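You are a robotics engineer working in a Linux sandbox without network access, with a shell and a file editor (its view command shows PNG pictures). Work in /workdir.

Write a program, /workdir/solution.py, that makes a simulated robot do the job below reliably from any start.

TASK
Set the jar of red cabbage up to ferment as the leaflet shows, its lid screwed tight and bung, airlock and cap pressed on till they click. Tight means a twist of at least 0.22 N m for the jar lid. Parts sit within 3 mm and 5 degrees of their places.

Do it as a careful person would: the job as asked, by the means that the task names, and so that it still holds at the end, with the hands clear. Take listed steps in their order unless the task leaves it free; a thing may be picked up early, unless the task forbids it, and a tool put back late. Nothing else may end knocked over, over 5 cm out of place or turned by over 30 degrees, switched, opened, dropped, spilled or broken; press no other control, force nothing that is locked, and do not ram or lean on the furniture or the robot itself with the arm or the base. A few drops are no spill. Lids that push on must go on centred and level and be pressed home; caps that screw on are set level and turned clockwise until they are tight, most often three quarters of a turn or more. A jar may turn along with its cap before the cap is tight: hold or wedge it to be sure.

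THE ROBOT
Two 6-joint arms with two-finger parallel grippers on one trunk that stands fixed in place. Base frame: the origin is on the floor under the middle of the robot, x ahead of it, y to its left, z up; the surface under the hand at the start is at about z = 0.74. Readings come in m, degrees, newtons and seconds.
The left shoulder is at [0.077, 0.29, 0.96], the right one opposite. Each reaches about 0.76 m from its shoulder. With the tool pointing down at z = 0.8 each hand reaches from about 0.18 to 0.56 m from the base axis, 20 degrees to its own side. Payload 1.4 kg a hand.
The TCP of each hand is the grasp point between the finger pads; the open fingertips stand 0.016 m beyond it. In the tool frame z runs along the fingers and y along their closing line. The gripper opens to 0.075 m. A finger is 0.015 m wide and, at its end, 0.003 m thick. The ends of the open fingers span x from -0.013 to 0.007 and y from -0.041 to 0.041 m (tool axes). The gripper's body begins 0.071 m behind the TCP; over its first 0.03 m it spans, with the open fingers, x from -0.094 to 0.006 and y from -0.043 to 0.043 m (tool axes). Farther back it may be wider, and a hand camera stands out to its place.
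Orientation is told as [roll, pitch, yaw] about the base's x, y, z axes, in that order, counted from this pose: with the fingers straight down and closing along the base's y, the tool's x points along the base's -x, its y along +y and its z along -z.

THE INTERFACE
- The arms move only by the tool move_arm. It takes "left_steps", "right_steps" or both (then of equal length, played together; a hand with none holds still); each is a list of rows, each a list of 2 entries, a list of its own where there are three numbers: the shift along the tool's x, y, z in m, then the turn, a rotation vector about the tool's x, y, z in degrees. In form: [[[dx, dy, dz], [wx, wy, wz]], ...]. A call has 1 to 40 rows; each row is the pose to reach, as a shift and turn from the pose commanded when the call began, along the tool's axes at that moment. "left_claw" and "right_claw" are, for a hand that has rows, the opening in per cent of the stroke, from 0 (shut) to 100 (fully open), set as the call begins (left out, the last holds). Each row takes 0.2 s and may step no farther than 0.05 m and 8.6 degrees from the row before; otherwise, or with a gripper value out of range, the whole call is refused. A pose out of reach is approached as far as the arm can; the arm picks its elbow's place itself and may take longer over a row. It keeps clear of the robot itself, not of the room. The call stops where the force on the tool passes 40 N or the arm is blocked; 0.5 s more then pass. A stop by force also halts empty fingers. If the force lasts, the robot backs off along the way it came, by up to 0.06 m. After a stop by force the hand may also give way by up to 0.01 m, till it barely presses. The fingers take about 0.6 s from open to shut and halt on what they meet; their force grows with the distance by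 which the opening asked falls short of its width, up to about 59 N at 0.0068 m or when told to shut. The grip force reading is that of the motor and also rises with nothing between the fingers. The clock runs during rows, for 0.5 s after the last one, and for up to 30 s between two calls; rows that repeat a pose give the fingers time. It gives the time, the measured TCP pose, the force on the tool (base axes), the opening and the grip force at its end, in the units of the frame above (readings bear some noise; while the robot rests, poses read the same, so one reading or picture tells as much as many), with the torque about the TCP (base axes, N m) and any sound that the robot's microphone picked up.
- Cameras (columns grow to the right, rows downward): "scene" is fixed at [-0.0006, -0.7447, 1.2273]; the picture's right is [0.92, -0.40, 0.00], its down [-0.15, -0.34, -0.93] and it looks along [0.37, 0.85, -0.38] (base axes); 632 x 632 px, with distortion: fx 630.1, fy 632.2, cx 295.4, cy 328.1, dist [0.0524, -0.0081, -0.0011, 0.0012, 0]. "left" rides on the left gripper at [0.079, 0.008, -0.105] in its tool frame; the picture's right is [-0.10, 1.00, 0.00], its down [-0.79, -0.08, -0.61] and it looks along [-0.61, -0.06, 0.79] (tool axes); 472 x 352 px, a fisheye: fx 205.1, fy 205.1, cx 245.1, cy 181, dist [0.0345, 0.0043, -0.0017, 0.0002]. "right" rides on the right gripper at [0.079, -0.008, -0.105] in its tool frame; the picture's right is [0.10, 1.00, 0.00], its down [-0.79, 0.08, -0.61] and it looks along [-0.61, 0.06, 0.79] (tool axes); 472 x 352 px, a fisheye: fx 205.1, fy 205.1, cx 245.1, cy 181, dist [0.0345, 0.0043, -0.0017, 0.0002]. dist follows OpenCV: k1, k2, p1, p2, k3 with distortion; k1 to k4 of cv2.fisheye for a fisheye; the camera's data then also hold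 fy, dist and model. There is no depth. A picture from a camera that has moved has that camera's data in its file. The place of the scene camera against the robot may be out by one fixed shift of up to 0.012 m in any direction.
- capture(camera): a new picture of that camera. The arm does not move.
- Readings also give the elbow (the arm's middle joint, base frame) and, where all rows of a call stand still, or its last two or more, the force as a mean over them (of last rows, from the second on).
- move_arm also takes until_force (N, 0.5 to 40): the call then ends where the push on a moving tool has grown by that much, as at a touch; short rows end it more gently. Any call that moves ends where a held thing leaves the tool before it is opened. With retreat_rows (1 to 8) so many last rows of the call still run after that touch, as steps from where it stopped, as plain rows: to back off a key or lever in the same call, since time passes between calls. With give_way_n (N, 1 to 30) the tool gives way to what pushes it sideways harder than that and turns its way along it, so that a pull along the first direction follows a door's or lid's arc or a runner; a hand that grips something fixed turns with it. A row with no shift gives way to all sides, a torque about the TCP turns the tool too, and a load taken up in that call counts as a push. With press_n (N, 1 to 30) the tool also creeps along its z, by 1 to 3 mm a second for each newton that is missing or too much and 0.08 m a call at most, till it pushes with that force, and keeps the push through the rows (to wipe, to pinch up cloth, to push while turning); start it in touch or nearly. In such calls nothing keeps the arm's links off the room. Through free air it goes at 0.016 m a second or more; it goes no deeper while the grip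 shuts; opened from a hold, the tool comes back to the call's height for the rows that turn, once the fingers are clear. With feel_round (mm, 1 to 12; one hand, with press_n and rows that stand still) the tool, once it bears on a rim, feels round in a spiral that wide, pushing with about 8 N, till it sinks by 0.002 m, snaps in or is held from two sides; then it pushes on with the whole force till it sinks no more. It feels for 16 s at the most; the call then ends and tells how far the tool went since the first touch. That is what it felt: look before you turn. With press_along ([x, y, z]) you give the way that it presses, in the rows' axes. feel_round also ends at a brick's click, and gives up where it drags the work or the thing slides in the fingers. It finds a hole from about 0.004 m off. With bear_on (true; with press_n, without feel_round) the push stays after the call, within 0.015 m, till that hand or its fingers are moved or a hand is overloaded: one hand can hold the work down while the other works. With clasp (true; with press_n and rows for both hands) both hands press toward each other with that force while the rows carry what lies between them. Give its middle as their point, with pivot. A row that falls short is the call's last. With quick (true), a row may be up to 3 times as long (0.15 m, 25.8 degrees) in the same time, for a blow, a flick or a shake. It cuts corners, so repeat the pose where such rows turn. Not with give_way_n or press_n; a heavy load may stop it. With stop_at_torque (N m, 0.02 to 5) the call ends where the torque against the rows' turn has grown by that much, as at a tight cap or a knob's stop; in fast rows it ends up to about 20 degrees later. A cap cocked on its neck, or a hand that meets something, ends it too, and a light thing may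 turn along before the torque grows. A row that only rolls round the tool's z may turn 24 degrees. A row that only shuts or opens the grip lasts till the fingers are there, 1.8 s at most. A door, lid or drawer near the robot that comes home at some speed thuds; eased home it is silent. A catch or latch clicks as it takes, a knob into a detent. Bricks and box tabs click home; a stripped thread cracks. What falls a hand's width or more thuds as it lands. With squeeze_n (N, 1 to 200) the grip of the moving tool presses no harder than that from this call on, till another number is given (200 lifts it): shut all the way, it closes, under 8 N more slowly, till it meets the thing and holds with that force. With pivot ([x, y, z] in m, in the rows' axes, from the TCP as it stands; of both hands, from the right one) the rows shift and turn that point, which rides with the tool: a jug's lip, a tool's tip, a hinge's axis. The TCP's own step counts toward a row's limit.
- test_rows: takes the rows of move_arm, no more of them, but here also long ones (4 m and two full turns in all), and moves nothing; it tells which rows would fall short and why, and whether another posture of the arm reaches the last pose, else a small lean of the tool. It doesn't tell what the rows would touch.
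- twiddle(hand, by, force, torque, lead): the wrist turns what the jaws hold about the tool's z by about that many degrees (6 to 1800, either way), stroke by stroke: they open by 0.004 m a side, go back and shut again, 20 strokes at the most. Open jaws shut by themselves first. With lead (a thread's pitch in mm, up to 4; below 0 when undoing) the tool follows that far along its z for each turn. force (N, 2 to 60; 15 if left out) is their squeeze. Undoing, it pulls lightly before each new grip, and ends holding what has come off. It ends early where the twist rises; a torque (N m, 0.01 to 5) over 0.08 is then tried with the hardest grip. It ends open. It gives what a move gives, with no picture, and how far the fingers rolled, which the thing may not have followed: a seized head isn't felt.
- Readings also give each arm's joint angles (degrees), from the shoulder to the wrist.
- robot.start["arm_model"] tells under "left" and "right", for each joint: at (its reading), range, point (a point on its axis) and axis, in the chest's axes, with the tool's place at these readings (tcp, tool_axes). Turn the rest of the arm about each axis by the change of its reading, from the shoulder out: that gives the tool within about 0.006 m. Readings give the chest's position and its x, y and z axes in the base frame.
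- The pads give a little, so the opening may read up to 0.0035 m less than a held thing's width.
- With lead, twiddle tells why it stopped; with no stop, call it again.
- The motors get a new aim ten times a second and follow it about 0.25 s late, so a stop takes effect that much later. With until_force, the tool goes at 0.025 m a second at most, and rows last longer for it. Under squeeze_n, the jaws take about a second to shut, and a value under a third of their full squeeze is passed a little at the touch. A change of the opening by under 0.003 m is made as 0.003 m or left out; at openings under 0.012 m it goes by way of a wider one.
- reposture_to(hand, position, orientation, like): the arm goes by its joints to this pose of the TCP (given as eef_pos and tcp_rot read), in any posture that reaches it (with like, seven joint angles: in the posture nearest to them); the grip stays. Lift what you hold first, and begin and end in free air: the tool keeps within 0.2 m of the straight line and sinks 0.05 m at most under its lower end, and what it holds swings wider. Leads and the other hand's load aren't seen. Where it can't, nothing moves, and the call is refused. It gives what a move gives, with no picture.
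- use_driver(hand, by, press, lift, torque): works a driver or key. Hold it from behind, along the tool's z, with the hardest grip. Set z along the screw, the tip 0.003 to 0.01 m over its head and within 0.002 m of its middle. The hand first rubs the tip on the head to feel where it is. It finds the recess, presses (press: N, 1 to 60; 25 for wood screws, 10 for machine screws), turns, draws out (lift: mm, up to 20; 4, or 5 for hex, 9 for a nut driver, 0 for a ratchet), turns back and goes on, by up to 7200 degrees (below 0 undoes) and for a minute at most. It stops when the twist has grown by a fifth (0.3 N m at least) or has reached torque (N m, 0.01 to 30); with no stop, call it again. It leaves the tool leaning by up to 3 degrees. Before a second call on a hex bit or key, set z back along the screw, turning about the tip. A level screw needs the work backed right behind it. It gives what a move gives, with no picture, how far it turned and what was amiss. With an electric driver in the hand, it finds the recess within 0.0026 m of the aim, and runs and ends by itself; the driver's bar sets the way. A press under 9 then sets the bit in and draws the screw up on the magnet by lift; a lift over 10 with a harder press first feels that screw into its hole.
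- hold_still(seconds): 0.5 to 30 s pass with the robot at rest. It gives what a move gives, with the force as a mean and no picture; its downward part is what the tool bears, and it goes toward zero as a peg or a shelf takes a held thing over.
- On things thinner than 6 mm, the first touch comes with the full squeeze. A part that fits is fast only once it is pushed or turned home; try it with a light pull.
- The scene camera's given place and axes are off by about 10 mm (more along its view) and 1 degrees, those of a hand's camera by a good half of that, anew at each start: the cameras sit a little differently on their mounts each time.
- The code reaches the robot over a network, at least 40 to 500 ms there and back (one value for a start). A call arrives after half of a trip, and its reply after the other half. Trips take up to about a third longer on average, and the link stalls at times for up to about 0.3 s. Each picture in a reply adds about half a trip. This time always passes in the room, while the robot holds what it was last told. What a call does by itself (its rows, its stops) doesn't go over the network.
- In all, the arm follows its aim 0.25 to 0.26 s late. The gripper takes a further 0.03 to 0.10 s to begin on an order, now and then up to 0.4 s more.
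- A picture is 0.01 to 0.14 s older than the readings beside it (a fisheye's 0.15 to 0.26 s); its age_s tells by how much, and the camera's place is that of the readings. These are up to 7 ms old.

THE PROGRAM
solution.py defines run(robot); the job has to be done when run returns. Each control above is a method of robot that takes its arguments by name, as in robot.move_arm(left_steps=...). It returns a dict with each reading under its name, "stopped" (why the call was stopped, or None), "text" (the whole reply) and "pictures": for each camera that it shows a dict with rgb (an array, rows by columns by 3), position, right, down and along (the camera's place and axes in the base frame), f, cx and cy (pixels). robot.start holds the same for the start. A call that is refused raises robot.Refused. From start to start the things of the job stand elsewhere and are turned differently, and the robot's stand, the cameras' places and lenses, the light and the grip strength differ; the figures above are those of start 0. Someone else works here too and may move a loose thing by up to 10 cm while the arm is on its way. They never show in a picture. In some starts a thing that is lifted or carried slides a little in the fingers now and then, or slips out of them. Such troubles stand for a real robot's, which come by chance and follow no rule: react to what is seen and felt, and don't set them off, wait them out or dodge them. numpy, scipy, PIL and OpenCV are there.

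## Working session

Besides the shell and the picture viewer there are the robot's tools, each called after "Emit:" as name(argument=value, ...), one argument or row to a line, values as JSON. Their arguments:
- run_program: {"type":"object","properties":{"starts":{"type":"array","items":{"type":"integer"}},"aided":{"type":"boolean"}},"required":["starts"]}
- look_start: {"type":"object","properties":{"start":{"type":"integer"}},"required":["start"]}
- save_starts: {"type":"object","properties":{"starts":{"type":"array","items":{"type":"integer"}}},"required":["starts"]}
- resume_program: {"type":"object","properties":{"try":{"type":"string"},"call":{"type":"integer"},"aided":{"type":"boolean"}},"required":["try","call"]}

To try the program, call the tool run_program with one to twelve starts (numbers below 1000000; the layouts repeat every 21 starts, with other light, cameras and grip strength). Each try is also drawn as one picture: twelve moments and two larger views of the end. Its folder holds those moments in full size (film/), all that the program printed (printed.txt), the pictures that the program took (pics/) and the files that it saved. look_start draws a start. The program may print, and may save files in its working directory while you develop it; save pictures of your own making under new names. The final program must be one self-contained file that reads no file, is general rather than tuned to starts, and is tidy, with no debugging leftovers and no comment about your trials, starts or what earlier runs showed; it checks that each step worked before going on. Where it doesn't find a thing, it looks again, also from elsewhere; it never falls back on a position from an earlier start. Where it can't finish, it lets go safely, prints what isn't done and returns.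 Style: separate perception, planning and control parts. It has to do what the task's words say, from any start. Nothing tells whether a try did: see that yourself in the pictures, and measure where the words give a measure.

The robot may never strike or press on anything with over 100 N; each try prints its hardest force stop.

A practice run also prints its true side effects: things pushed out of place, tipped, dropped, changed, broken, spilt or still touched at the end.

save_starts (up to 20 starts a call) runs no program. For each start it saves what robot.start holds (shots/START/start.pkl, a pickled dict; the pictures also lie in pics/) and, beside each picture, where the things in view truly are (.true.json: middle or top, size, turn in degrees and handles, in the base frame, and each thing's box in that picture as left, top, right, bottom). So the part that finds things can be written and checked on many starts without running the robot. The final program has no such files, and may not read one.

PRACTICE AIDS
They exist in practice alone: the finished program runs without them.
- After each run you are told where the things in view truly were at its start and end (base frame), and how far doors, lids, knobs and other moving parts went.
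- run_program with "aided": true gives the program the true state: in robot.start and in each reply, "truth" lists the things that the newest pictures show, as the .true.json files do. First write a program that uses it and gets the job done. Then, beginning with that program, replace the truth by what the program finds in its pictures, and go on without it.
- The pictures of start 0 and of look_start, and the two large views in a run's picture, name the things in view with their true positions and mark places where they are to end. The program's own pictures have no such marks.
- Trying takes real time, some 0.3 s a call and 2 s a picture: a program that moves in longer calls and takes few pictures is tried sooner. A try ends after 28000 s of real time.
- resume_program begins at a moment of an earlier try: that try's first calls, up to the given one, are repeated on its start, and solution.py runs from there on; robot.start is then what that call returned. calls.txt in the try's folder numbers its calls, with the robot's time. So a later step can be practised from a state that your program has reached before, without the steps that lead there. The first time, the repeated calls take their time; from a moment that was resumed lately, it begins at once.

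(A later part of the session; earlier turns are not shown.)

```bash
cd /workdir; ls; wc -l src/*; cat /tmp/b1.out; ls runs | tail -20
```

```text
dev
pics
runs
shots
solution.py
src
start0
    17 src/00_head.py
   230 src/10_geometry.py
   357 src/20_vision.py
   333 src/25_world.py
   132 src/28_survey.py
   377 src/30_planning.py
   193 src/40_control.py
   506 src/50_task.py
  2145 total
020_start1
020_start2
020_start3
020_start4
021_start1
021_start13
021_start3
021_start5
022_start12
022_start13
022_start3
022_start5
023_start17
024_start13
025_start13
025_start17
025_start5
025_start6
025_start7
025_start8
```

```bash
cd /workdir; cat src/00_head.py src/10_geometry.py
```

```text
"""Set a jar of red cabbage up to ferment, as its leaflet shows.

Order: pressing grid, two weights, lid (screwed tight), bung, airlock, float, cap.

The file has five parts: geometry, perception, planning, control and the task.
Lengths are in metres and angles in radians unless a name says otherwise.
"""
from collections import namedtuple
from contextlib import suppress
from functools import partial
from itertools import product

import cv2
import numpy as np
from scipy.sparse.csgraph import dijkstra
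from scipy.spatial.transform import Rotation

# =============================================================================
# Geometry: poses, the arms and the things of the job
# =============================================================================

MM = 0.001
DEG = np.pi / 180
UP = np.array([0.0, 0.0, 1.0])
TABLE_Z = 0.74

SIDES = ("left", "right")
MIRROR = {"left": 1, "right": -1}
ARM_BASE = {"left": np.array([0.06, 0.3, 0.96]), "right": np.array([0.06, -0.3, 0.96])}
JOINT_LOW = np.array([-148, -88, 2, -88, -88, -118]) * DEG
JOINT_HIGH = np.array([148, 118, 175, 88, 88, 118]) * DEG
STRAIGHT_ELBOW = 26 * DEG
SHOULDER_OFFSET = 0.02
UPPER_ARM = 0.264
FOREARM = np.array([0.245, 0.0, 0.06])
WRIST_DROP = 0.074
WRIST_TO_TCP = np.array([-0.044, 0.0, -0.1664])
LINK_WEIGHTS = 9.8 * np.array([1.4, 1.0, 0.45, 1.1])
FINGERS_DOWN = np.diag([-1.0, 1.0, -1.0])
STROKE = 0.075
PARKED = {side: np.array([50 * MIRROR[side], -5, 90, 80, 0, 0]) * DEG for side in SIDES}

# Each round thing as it shows in a picture: a stack of cylinders (radius, bottom, top) over its origin.
SHAPES = {
    "jar": [(0.0565, 0.002, 0.011)],
    "cabbage": [(0.052, 0.011, 0.100)],
    "grid": [(0.040, 0.004, 0.0045), (0.0055, 0.0045, 0.043), (0.003, 0.043, 0.046)],
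    "weight": [(0.0265, 0.0005, 0.016)],
    "lid": [(0.0518, 0.0, 0.0142), (0.023, 0.0142, 0.033)],
    "bung": [(0.009, 0.0, 0.014), (0.014, 0.014, 0.030)],
    "airlock": [(0.004, 0.0, 0.022), (0.017, 0.022, 0.080)],
    "float": [(0.011, 0.0, 0.036)],
    "sunk float": [(0.011, 0.0, 0.036)],
    "cap": [(0.0207, 0.0, 0.016)],
    "stand": [(0.037, 0.0, 0.024)],
}


def axis_rotation(axis, angle):
    """Rotation about a coordinate axis. Like most helpers here it also takes arrays of its values."""
    i, j = (axis + 1) % 3, (axis + 2) % 3
    R = np.zeros(np.shape(angle) + (3, 3))
    R[..., axis, axis] = 1
    R[..., i, i] = R[..., j, j] = np.cos(angle)
    R[..., j, i], R[..., i, j] = np.sin(angle), -np.sin(angle)
    return R


rot_x, rot_y, rot_z = (partial(axis_rotation, axis) for axis in range(3))


def rot(vector):
    return cv2.Rodrigues(np.asarray(vector, float))[0]


def rot_vector(R):
    return Rotation.from_matrix(R).as_rotvec()


def skew(v):
    return np.array([[0, -v[2], v[1]], [v[2], 0, -v[0]], [-v[1], v[0], 0]])


def length(v):
    return np.linalg.norm(v, axis=-1)


def unit(v):
    return v / (length(v)[..., None] + 1e-12)


def wrap(angle):
    return (angle + np.pi) % (2 * np.pi) - np.pi


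def heading_of(v):
    return np.arctan2(v[..., 1], v[..., 0])


def angle_between(a, b):
    return np.arccos(np.clip((unit(a) * unit(b)).sum(-1), -1, 1))


def swing(a, b):
    """The smallest rotation that takes direction a to direction b."""
    return rot(unit(np.cross(a, b)) * angle_between(a, b))


def pose(R=np.eye(3), p=(0, 0, 0)):
    T = np.zeros(np.broadcast_shapes(np.shape(R)[:-2], np.shape(p)[:-1]) + (4, 4))
    T[..., :3, :3], T[..., :3, 3], T[..., 3, 3] = R, p, 1
    return T


def inverse(T):
    return pose(T[:3, :3].T, -T[:3, :3].T @ T[:3, 3])


def carry(T, points):
    return np.asarray(points) @ T[:3, :3].T + T[:3, 3]


def nudged(T, twist):
    """T shifted by twist[:3] and turned about its own origin by twist[3:], in its parent's axes."""
    return pose(rot(twist[3:]) @ T[..., :3, :3], T[..., :3, 3] + twist[:3])


def shifted(T, shift):
    return pose(T[..., :3, :3], T[..., :3, 3] + shift)


def twist_between(A, B):
    return np.r_[B[:3, 3] - A[:3, 3], rot_vector(B[:3, :3] @ A[:3, :3].T)]


def hand_rotation(heading, tilt):
    """Fingers that close horizontally and point down, leaning by tilt towards the heading."""
    return rot_z(heading) @ rot_y(-tilt) @ FINGERS_DOWN


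def outward(side, T):
    """The level direction from an arm's base to a pose."""
    return unit((T[:3, 3] - ARM_BASE[side]) * [1, 1, 0])


def other_side(side):
    return SIDES[side == "left"]


def arm_chain(side, q):
    """Tool pose, and a point on and the direction of each joint's axis."""
    R0 = rot_z(q[..., 0])
    R1 = R0 @ rot_y(q[..., 1])
    R2 = R1 @ rot_y(q[..., 2] - np.pi / 2)
    R3 = R2 @ rot_y(q[..., 3] - np.pi / 2)
    R4 = R3 @ rot_x(q[..., 4])
    R5 = R4 @ rot_z(q[..., 5])
    base = ARM_BASE[side] + np.zeros_like(R0[..., 0])
    shoulder = base + SHOULDER_OFFSET * R0[..., 0]
    elbow = shoulder + UPPER_ARM * R1[..., 2]
    wrist = elbow + R2 @ FOREARM
    hand = wrist - WRIST_DROP * R3[..., 2]
    points = np.stack([base, shoulder, elbow, wrist, hand, hand], -2)
    axes = np.stack([R0[..., 2], R0[..., 1], R0[..., 1], R0[..., 1], R3[..., 0], R4[..., 2]], -2)
    return pose(R5 @ FINGERS_DOWN, hand + R5 @ WRIST_TO_TCP), points, axes


def jacobian(side, q):
    """How the tool is shifted and turned by each joint."""
    tool, points, axes = arm_chain(side, q)
    return np.c_[np.cross(axes, tool[:3, 3] - points), axes].T


def load_torques(side, q, point, force):
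    """Joint torques with which a point of the tool exerts a force."""
    return jacobian(side, q).T @ np.r_[force, np.cross(forward(side, q)[:3, :3] @ point, force)]


def forward(side, q):
    return arm_chain(side, q)[0]


def solve_joints(side, T):
    """Joint angles for a tool pose, whatever their limits; for one too far off, the elbow is straight."""
    R = T[..., :3, :3] @ FINGERS_DOWN
    hand = T[..., :3, 3] - R @ WRIST_TO_TCP - ARM_BASE[side]
    heading = heading_of(hand)
    M = rot_z(-heading) @ R
    pitch = np.arctan2(M[..., 0, 2], M[..., 2, 2])
    x = length(hand[..., :2]) - SHOULDER_OFFSET + WRIST_DROP * np.sin(pitch)
    z = hand[..., 2] + WRIST_DROP * np.cos(pitch)
    forearm = length(FOREARM)
    cosine = np.clip((x * x + z * z - UPPER_ARM ** 2 - forearm ** 2) / (2 * UPPER_ARM * forearm), -1, 1)
    bend = np.arccos(cosine)
    shoulder = np.arctan2(x, z) - np.arctan2(forearm * np.sin(bend), UPPER_ARM + forearm * cosine)
    elbow = bend + np.arctan2(FOREARM[2], FOREARM[0])
    return np.stack([heading, shoulder, elbow, pitch + np.pi - shoulder - elbow,
                     np.arcsin(np.clip(-M[..., 1, 2], -1, 1)), np.arctan2(M[..., 1, 0], M[..., 1, 1])], -1)


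def joint_room(q):
    """How far the joints are from their nearest limit; a nearly straight elbow counts as a limit."""
    return np.minimum(np.minimum(q - JOINT_LOW, JOINT_HIGH - q).min(-1), (q[..., 2] - STRAIGHT_ELBOW) / 2)


def gravity_torques(side, q):
    """Rough torque of the arm's own weight about each joint (N m)."""
    tool, points, axes = arm_chain(side, q)
    centres = np.concatenate([(points[..., 1:4, :] + points[..., 2:5, :]) / 2,
                              points[..., 4:5, :] + 0.055 * tool[..., None, :3, 2]], -2)
    torques = np.zeros(np.shape(q))
    for j in range(1, 5):
        arm = LINK_WEIGHTS[j - 1:] @ (centres[..., j - 1:, :] - points[..., j:j + 1, :])
        torques[..., j] = arm[..., 0] * axes[..., j, 1] - arm[..., 1] * axes[..., j, 0]
    return torques


def height_of(kind):
    return SHAPES[kind][-1][2]


def radius_of(kind):
    return max(radius for radius, _, _ in SHAPES[kind])


def middle_of(kind, T):
    return T[:3, 3] + T[:3, 2] * height_of(kind) / 2


def is_upright(T):
    return T[2, 2] > 0.8


def is_lying(T):
    return abs(T[2, 2]) < 0.8


def standing(xy, z=TABLE_Z):
    return pose(p=(xy[0], xy[1], z))


def lying(kind, xy, yaw):
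    """A thing on its side on the table, its middle over xy and its top end towards yaw."""
    R = rot_z(yaw) @ rot_y(np.pi / 2)
    return pose(R, np.r_[xy[:2], TABLE_Z + radius_of(kind)] - R[:, 2] * height_of(kind) / 2)
```

```bash
cd /workdir; cat src/50_task.py
```

```text
# =============================================================================
# The task
# =============================================================================

# Poses to survey the table from, for the left arm: bearing and distance from its base, height, twist, tilt.
SURVEY_POSES = np.array([(-35, 0.22, 1.03, -30, 0), (-25, 0.30, 1.04, 0, 10), (-10, 0.40, 1.05, 35, 25),
                         (10, 0.28, 1.03, -40, 8), (30, 0.22, 1.03, 0, 5)])
# What is added to them from one search to the next, so that each looks from elsewhere.
SURVEY_CHANGES = np.array([(0, 0, 0, 0, 0), (-8, 0.05, 0.02, 15, 5), (12, 0.08, 0.03, -20, 15),
                           (-12, 0.0, -0.03, -25, 5)])

# What each part goes onto, and heights of its bottom over the table: where it first meets that,
# where it has surely gone in, where the hand must be able to take it, and where it ends.
Fit = namedtuple("Fit", "base entry inside lowest rest")
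FITS = {
    "grid": Fit("jar", 0.150, 0.140, 0.100, 0.100),
    "weight 1": Fit("grid", 0.146, 0.136, 0.134, 0.104),
    "weight 2": Fit("grid", 0.146, 0.136, 0.134, 0.120),
    "lid": Fit("jar", 0.150, 0.1465, 0.1385, 0.1385),
    "bung": Fit("lid", 0.1715, 0.1685, 0.157, 0.157),
    "airlock": Fit("bung", 0.187, 0.181, 0.165, 0.165),
    "float": Fit("airlock", 0.245, 0.235, 0.225, 0.198),
    "cap": Fit("airlock", 0.245, 0.241, 0.232, 0.232),
}
PUSH_FITS = ("bung", "airlock", "cap")
STANDOFF = 0.022
ATTEMPTS = 7
TUG_FORCE, HARDEST_PUSH = 3, 32
THREAD_PITCH, THREAD_TURN = 0.004, 720 * DEG
CLOSING_TORQUE, TIGHT_TORQUE = 0.12, 0.37
LID_LIFT = 0.008


def survey_joints(side, bearing, distance, height, twist, tilt):
    bearing, twist = MIRROR[side] * bearing * DEG, MIRROR[side] * twist * DEG
    place = np.r_[ARM_BASE[side][:2] + distance * np.array([np.cos(bearing), np.sin(bearing)]), height]
    return solve_joints(side, pose(hand_rotation(bearing + twist, tilt * DEG), place))


def is_gripped(kind, width):
    return 0.75 * GRIPS[kind].width - 2 * MM < width < GRIPS[kind].width + 3 * MM


class Job:
    def __init__(self, robot):
        self.world = World()
        self.rig = Rig(robot, self.world)
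        self.first = self.rig.moment_of({side: robot.start["pictures"][side] for side in SIDES})
        self.stack, self.fastened, self.lost, self.searched = ["jar"], set(), set(), set()
        self.cameras, self.searches = SIDES, 0

    # ---- looking

    def scan(self):
        """Pictures of the table from several poses of each free hand."""
        rig, moments = self.rig, []
        free = [side for side in SIDES if self.world.held_by(side) is None]
        for side in free[::-1][:len(free) - 1]:
            rig.park(side)
        for side in free:
            for values in SURVEY_POSES + SURVEY_CHANGES[self.searches % len(SURVEY_CHANGES)]:
                q = survey_joints(side, *values)
                if joint_room(q) > 0 and rig.room(side).clearance(q)[0] > 0.02:
                    rig.travel(side, q, STROKE)
                    moments.append(rig.capture(side))
            rig.park(side)
        self.searches += 1
        return moments

    def survey(self):
        rig, world = self.rig, self.world
        moments = [self.first] + self.scan()
        for side in SIDES:
            views = [moment.views[side] for moment in moments if side in moment.views]
            world.mounts[side] = calibrate_mount(views, rig.width(side), rig.given_mounts[side])
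        build_map(world, moments)
        self.locate(moments)

    def loose_things(self):
        """The things that should be standing or lying on the table."""
        taken = self.stack[1:] + [self.world.held_by(side) for side in SIDES]
        return [name for name in ("jar",) + PARTS if name not in taken]

    def locate(self, moments):
        """Find the loose things that these pictures don't show where they were thought to be."""
        world = self.world
        views = [view for moment in moments for view in moment.views.values()]
        for name in self.loose_things():
            if sum(moment.shows(name) for moment in moments) < 2:
                T = find_on_table(world, name, views)
                if T is not None and name == "jar" and name in world.things:
                    world.slide(self.stack, 10 * MM, (T - world.things[name].pose)[:3, 3] * [1, 1, 0])
                elif T is not None:
                    world.put(name, T, spread_on_table(T, 10))
        world.observe(moments)
        self.lost = {name for name in self.loose_things() if not any(moment.shows(name) for moment in moments)}

    def find(self, name):
        """Search the table for a thing if it has been lost from sight."""
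        if name in self.lost:
            moments = self.scan()
            self.world.observe(moments)
            self.locate(moments)
            self.searched.add(name)
        if name in self.lost:
            raise Trouble(f"the {name} can't be found")

    def look(self, *cameras):
        """Take pictures and refine the estimates, allowing for a slide of what the hands hold."""
        world = self.world
        moment = self.rig.capture(*(cameras or self.cameras))
        for side, view in moment.views.items():
            if name := world.held_by(side):
                world.follow_slide(name, view, GRIPS[world.things[name].kind].height)
        world.observe([moment])
        self.lost.update(name for name in self.loose_things()[1:] if moment.misses(name))
        return moment

    def sight(self, name, deviation, *cameras):
        """Look, and make sure that a thing is about where it was thought to be."""
        group = self.stack if name in self.stack else [name]
        self.world.slide(group, deviation)
        moment = self.look(*cameras)
        name = group[0]
        self.lost.discard(name)
        if any(moment.shows(member) for member in group):
            return
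        doubtful = name not in self.searched and (name != "jar" or moment.misses(name))
        if doubtful or self.world.has_moved(name, moment):
            self.lost.add(name)
            raise Trouble(f"the {name} isn't where it was")

    def post_observer(self, side, name):
        """Have the other hand's camera watch a part's place from the side, if it can."""
        rig, other, fit = self.rig, other_side(side), FITS[name]
        rig.opening[other] = STROKE
        view = plan_view(rig.room(other), self.seat(name, fit.entry)[:3, 3],
                         heading_of(rig.tool(side)[:3, 1]) + np.pi / 2, 0 if name in PARTS[4:] else fit.entry)
        self.cameras = (side,)
        if view is not None:
            rig.go(other, view, STROKE)
            self.cameras = SIDES

    # ---- picking up

    def seat(self, name, height, base=None):
        """Pose of a part at this height over the middle of what it goes onto, or of another base."""
        base = self.world.things[base or FITS[name].base]
        return standing(carry(base.pose, UP * height_of(base.kind)), TABLE_Z + height)

    def lifts(self, name):
        fit = FITS[name]
        return np.linspace(0, fit.entry + STANDOFF - fit.lowest, 3)

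    def close_in(self, name, side, hand, opening):
        """Bring a hand down to its pose at a thing, by sight."""
        rig, thing = self.rig, self.world.things[name]
        hold = inverse(thing.pose) @ hand
        lift = UP * pick_lift(thing.kind, thing.pose)
        rig.park(other_side(side))
        rig.go(side, shifted(hand, lift), opening)
        self.sight(name, 4 * MM, side)
        rig.line(side, shifted(thing.pose @ hold, lift / 3))
        self.sight(name, 0.0, side)
        rig.settle(side, thing.pose @ hold, 1.2 * MM)

    def grasp(self, name, side, hand):
        thing = self.world.things[name]
        grip = GRIPS[thing.kind]
        self.close_in(name, side, hand, open_width(thing.kind, thing.pose))
        if not is_gripped(thing.kind, self.rig.shut(side, grip.squeeze)):
            raise Trouble(f"the fingers missed the {name}")
        self.world.grip(name, side, self.rig.q, grip.height)

    def tug(self, name):
        """Pull a thing over the table to where it can be gripped."""
        rig, world, thing = self.rig, self.world, self.world.things[name]
        plan = plan_tug(world, name)
        if plan is None:
            raise Trouble(f"the {name} is out of reach")
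        side, hand, opening, twist = plan
        self.close_in(name, side, hand, opening)
        hand, force = rig.tool(side), np.zeros(3)
        if opening:
            rig.shut(side, TUG_FORCE)
        else:
            hand, force = shifted(hand, -HOOK_GAP * UP), -TUG_FORCE * UP
        path = [nudged(hand, share * twist) for share in np.r_[np.zeros(4), np.linspace(0, 1, 20)]]
        rig.lead(side, [rig.loaded_joints(side, T, FINGERTIP, force) for T in path])
        rig.open(side, opening)
        world.put(name, path[-1] @ inverse(hand) @ thing.pose, spread_on_table(thing.pose, 10))
        rig.lead(side, rig.way_to(side, world.joints_for(side, shifted(path[-1], 0.04 * UP))))
        self.sight(name, 0.0, side)

    def take(self, name):
        """Get a part into a hand in such a way that it can be fitted."""
        for _ in range(4):
            thing = self.world.things[name]
            plan = plan_pick(self.world, name, self.seat(name, FITS[name].lowest), self.lifts(name))
            if plan is None:
                self.tug(name)
                continue
            lift = pick_lift(thing.kind, thing.pose)
            self.grasp(name, plan.side, plan.hand)
            self.withdraw(plan.side, lift)
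            self.look(plan.side)
            if plan.relay is None:
                return
            self.put_down(name, plan.relay)
        raise Trouble(f"the {name} can't be gripped in a useful way")

    # ---- carrying and putting down

    def hand_for(self, name, seat):
        """Tool pose near the present one at which a held thing is on the seat."""
        now = self.rig.pose_of(name)
        return pose(swing(now[:3, 2], seat[:3, 2]) @ now[:3, :3], seat[:3, 3]) @ inverse(self.world.things[name].pose)

    def hover(self, name, seat, lifts):
        """The easiest tool pose that has a held thing over a seat, by the last of the lifts."""
        thing = self.world.things[name]
        hand = plan_place(self.rig.room(thing.holder, laden=False), thing.pose, seat, lifts)
        if hand is None:
            raise Trouble(f"the {name} can't be brought there as it is held")
        return shifted(hand, UP * lifts[-1])

    def release(self, name, deviations, rest=None):
        thing = self.world.things[name]
        side = thing.holder
        self.world.let_go(name, self.rig.q, deviations, rest)
        self.rig.open(side, GRIPS[thing.kind].width + 2 * RELEASE_PLAY)

    def withdraw(self, side, height=0.04):
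        self.rig.line(side, shifted(self.rig.tool(side), UP * height))

    def put_down(self, name, spot):
        rig, thing = self.rig, self.world.things[name]
        side = thing.holder
        rig.go(side, self.hover(name, spot, (0, 0.04)))
        self.look(side)
        rig.line(side, self.hand_for(name, shifted(spot, 5 * MM * UP)))
        rig.line(side, self.hand_for(name, shifted(spot, -1 * MM * UP)))
        self.release(name, spread_on_table(spot, 3), spot)
        self.withdraw(side, pick_lift(thing.kind, spot))
        self.sight(name, 0.0, side)

    def bring(self, name):
        """Carry a part over the jar, stopping short of it to see that it is still there."""
        rig, side = self.rig, self.world.things[name].holder
        hand = self.hover(name, self.seat(name, FITS[name].lowest), self.lifts(name))
        short = shifted(hand, 0.04 * UP - 0.07 * outward(side, hand))
        rig.go(side, short if np.isfinite(rig.room(side).strain(short)) else hand)
        self.sight("jar", 4 * MM, side)
        rig.go(side, self.hover(name, self.seat(name, FITS[name].lowest), self.lifts(name)))
        self.post_observer(side, name)
        self.sight("jar", 2 * MM)

    # ---- fitting

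    def offset(self, name, base=None):
        """Where the bottom of a part is: sideways from its place, and over the table."""
        return self.rig.pose_of(name)[:3, 3] - self.seat(name, 0, base)[:3, 3]

    def line_up(self, name, height, base=None):
        """Hold a part upright and centred at this height, correcting by sight."""
        rig, thing = self.rig, self.world.things[name]
        for tolerance in np.linspace(0.7, 1.1, 5):
            rig.settle(thing.holder, self.hand_for(name, self.seat(name, height, base)), point=thing.pose[:3, 3])
            self.look()
            tilt = angle_between(rig.pose_of(name)[:3, 2], UP)
            if length(self.offset(name, base)[:2]) < tolerance * MM and tilt < 1.2 * tolerance * DEG:
                break

    def is_in(self, name):
        self.look()
        return self.offset(name)[2] < (FITS[name].entry + FITS[name].inside) / 2 + 0.3 * MM

    def enter(self, name):
        """Line a held part up over its place and lower it till it has gone in."""
        rig, fit, thing = self.rig, FITS[name], self.world.things[name]
        rig.sounds = ""
        for _ in range(5):
            self.line_up(name, fit.entry + 4 * MM)
            rig.line(thing.holder, self.hand_for(name, self.seat(name, fit.inside - 1.5 * MM)), step=3 * MM)
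            if self.is_in(name):
                return
            if name in PUSH_FITS:
                rig.press(thing.holder, thing.pose[:3, 3], 3, self.offset(name)[2] - fit.inside + 1 * MM)
                if self.is_in(name):
                    return
            self.withdraw(thing.holder, 6 * MM)
            self.world.loosen(name, IN_HAND_SPREAD, GRIPS[thing.kind].height)
        raise Trouble(f"the {name} doesn't go in")

    def lower(self, name):
        """Take a part that has gone in as far down as the fingers have room, and centre it there.

        A weight is centred in the jar, and so draws the grid there by its stem.
        """
        rig, fit = self.rig, FITS[name]
        thing = self.world.things[name]
        room = rig.room(thing.holder, laden=False)
        room.opening = GRIPS[thing.kind].width + 2 * RELEASE_PLAY
        heights = np.arange(max(self.offset(name)[2], fit.rest + 2 * MM), fit.rest + 1.5 * MM, -1 * MM)
        hands = np.array([self.hand_for(name, self.seat(name, height)) for height in heights])
        q = self.world.joints_for(thing.holder, hands)
        free = ((room.clearance(q) > 2 * MM) & (joint_room(q) > 0)) | (heights > fit.lowest - 1.5 * MM)
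        lowest = np.cumprod(free).sum() - 1
        rig.line(thing.holder, hands[lowest], step=6 * MM)
        if thing.kind == "weight":
            self.world.slide(self.stack[1:], 2 * MM)
        self.line_up(name, heights[lowest], "jar" if thing.kind == "weight" else None)

    def leave(self, name, height):
        """Let go of a part that stays on the jar at this height, and take the hand away."""
        world, fit = self.world, FITS[name]
        side = world.things[name].holder
        self.release(name, spread(1, 1, 1))
        world.attach(name, fit.base, height, spread(0.5, 1, 0.5))
        if name not in self.stack:
            self.stack.append(name)
        self.withdraw(side, max(0.04, fit.entry - fit.lowest))

    def press_home(self, name):
        """Press a held part down till it clicks or the arm can do no more, and let go of it."""
        rig, thing, rest = self.rig, self.world.things[name], FITS[name].rest
        force = 0.0
        try:
            rig.shut(thing.holder, 40)
            force = rig.press(thing.holder, thing.pose[:3, 3], HARDEST_PUSH, self.offset(name)[2] - rest + 5 * MM)
        finally:
            if rig.snapped() or force >= HARDEST_PUSH:
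                self.fastened.add(name)
            self.leave(name, rest if name in self.fastened else max(self.offset(name)[2], rest))

    def press_again(self, name):
        plan = plan_press(self.world, name)
        if plan is None:
            raise Trouble(f"the {name} can't be gripped again")
        self.grasp(name, plan.side, plan.hand)
        self.rig.sounds = ""
        self.press_home(name)
        self.post_observer(plan.side, name)
        if name not in self.fastened:
            raise Trouble(f"the {name} didn't click")

    # ---- the lid

    def on_knob(self, heading, tilt, rise=0.0):
        lid = self.world.things["lid"].pose
        return standing(lid[:2, 3], lid[2, 3] + rise) @ hand_on("lid", heading, tilt)

    def turn_lid(self, stroke, torques):
        """One clockwise stroke, which adds its readings to torques. Returns whether the lid is tight.

        Once the twist rises, the hand bears down on the jar so that this doesn't turn along.
        """
        rig, (side, tilt, first, last) = self.rig, stroke
        heading, twist = first, 0.0

        def rise(heading):
            return THREAD_PITCH * (heading - first) / (2 * np.pi)

        while heading > last + 1 * DEG and twist < TIGHT_TORQUE:
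            closing = twist > CLOSING_TORQUE
            sweep = min(heading - last, (15 if not closing else 3 if twist < 0.3 else 2) * DEG)
            path = [rig.loaded_joints(side, self.on_knob(a, tilt, rise(a)), GRASP_POINT, -UP * (12 if closing else 3))
                    for a in np.linspace(heading, heading - sweep, 4)]
            rig.lead(side, rig.way_to(side, path[0]) + path[1:])
            heading -= sweep
            torques.append(rig.reply[side + "_ft_torque"][2])
            twist = min(torques[-1] - np.median(torques), np.inf if closing else TIGHT_TORQUE - 0.01)
        tight = twist >= TIGHT_TORQUE
        unloaded = self.on_knob(heading + 3 * DEG * tight, tilt, rise(heading))
        rig.lead(side, rig.way_to(side, self.world.joints_for(side, unloaded)))
        rig.open(side, KNOB_OPENING)
        self.world.slide(["lid"], 0.0, UP * rise(heading))
        return tight

    def screw_lid(self):
        rig, world = self.rig, self.world
        stroke = plan_stroke(world, self.seat("lid", FITS["lid"].rest))
        if stroke is None:
            raise Trouble("no hand can turn the lid")
        side, tilt, first, last = stroke
        rig.park(other_side(side))
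        rig.go(side, self.on_knob(first, tilt, 0.03), KNOB_OPENING)
        self.sight("lid", 4 * MM, side)
        rig.line(side, self.on_knob(first, tilt, LID_LIFT))
        torques = [0.0] * 3
        for _ in range(int(1.4 * THREAD_TURN / (first - last)) + 2):
            world.loosen("lid", spread(0.1, 1.5, 0.1))
            self.sight("lid", 2 * MM, side)
            rig.settle(side, self.on_knob(first, tilt), 1.2 * MM)
            if not is_gripped("lid", rig.shut(side, GRIPS["lid"].squeeze)):
                raise Trouble("the fingers missed the lid's knob")
            if self.turn_lid(stroke, torques):
                self.fastened.add("lid")
                self.withdraw(side)
                return self.post_observer(side, "lid")
            self.withdraw(side, LID_LIFT)
            headings = np.linspace(last, first, int((first - last) / (6 * DEG)) + 2)
            rig.follow(side, world.joints_for(side, self.on_knob(headings, tilt, LID_LIFT)))
        raise Trouble("the lid doesn't get tight")

    # ---- the steps

    def check(self, name):
        """Make sure by eye that a part sits on the jar, low enough and level."""
        world, fit = self.world, FITS[name]
        if name == "float":
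            world.set_looks(name, "sunk float")
        world.slide(self.stack, 2 * MM)
        if fit.base == "grid":
            world.slide(self.stack[1:], 2 * MM)
        world.attach(name, fit.base, fit.rest, spread(0.5 if name in self.fastened else 1.5, 3, 2))
        seen = self.look().shows(name)
        high, tilt = self.offset(name)[2] - fit.rest, angle_between(world.things[name].pose[:3, 2], UP)
        if seen and (high > 3 * MM or tilt > 5 * DEG):
            self.fastened.discard(name)
            raise Trouble(f"the {name} sits {high / MM:.0f} mm high and {tilt / DEG:.0f} degrees askew")
        if not seen and name not in self.fastened:
            moments = self.scan()
            T = find_on_table(world, name, [view for moment in moments for view in moment.views.values()])
            if T is not None:
                self.stack.remove(name)
                world.put(name, T, spread_on_table(T, 10))
                world.set_looks(name, world.things[name].kind)
                raise Trouble(f"the {name} has fallen off the jar")
        world.attach(name, fit.base, fit.rest, spread(0.3 if name in self.fastened else 1.0, 0.5, 0.3))
        if name in ("weight 2", "float"):
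            for hidden in ("grid", "weight 1", "weight 2", name):
                world.set_looks(hidden)

    def fit(self, name):
        """Do what is left to do for one part."""
        self.find("jar")
        if name not in self.stack:
            self.find(name)
            if self.world.things[name].holder is None:
                self.take(name)
            self.bring(name)
            self.enter(name)
            if name in PUSH_FITS:
                self.press_home(name)
            elif name == "lid":
                self.leave(name, FITS[name].inside)
            else:
                self.lower(name)
                self.leave(name, FITS[name].rest)
        if name == "lid" and name not in self.fastened:
            self.screw_lid()
        if name in PUSH_FITS and name not in self.fastened:
            self.press_again(name)
        self.check(name)

    def recover(self):
        """Get both hands into free air, and note what they have lost."""
        rig, world = self.rig, self.world
        for side in SIDES:
            with suppress(Trouble):
                rig.relax(side)
                name = world.held_by(side)
                if name and not is_gripped(world.things[name].kind, rig.width(side)):
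                    world.let_go(name, rig.q, spread(1, 1, 1), standing((0, 0)))
                    self.lost.add(name)
                if world.held_by(side) is None and rig.opening[side] == 0:
                    rig.open(side, min(rig.width(side) + 0.016, STROKE))
                if rig.room(side).clearance(rig.q[side])[0] < 0.03:
                    self.withdraw(side, 0.05)

    def complete(self, name):
        self.searched = set()
        for _ in range(ATTEMPTS):
            try:
                return self.fit(name)
            except Trouble as trouble:
                print(f"Fitting the {name}: {trouble}.")
                self.recover()
        raise Trouble(f"the {name} could not be fitted")

    def finish(self):
        """Put down what the hands still hold and take them away from the work."""
        rig, world = self.rig, self.world
        for side in SIDES:
            name = world.held_by(side)
            for spot in relay_spots(world, name) if name else ():
                with suppress(Trouble):
                    self.put_down(name, spot)
                if world.held_by(side) is None:
                    break
        for side in SIDES + SIDES:
            with suppress(Trouble):
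                rig.park(side)


def run(robot):
    job, left = Job(robot), list(PARTS)
    try:
        job.survey()
        while left:
            job.complete(left[0])
            left.pop(0)
    except Trouble as trouble:
        print(f"Giving up, as {trouble}. Not fitted: {', '.join(left)}.")
    job.finish()
```

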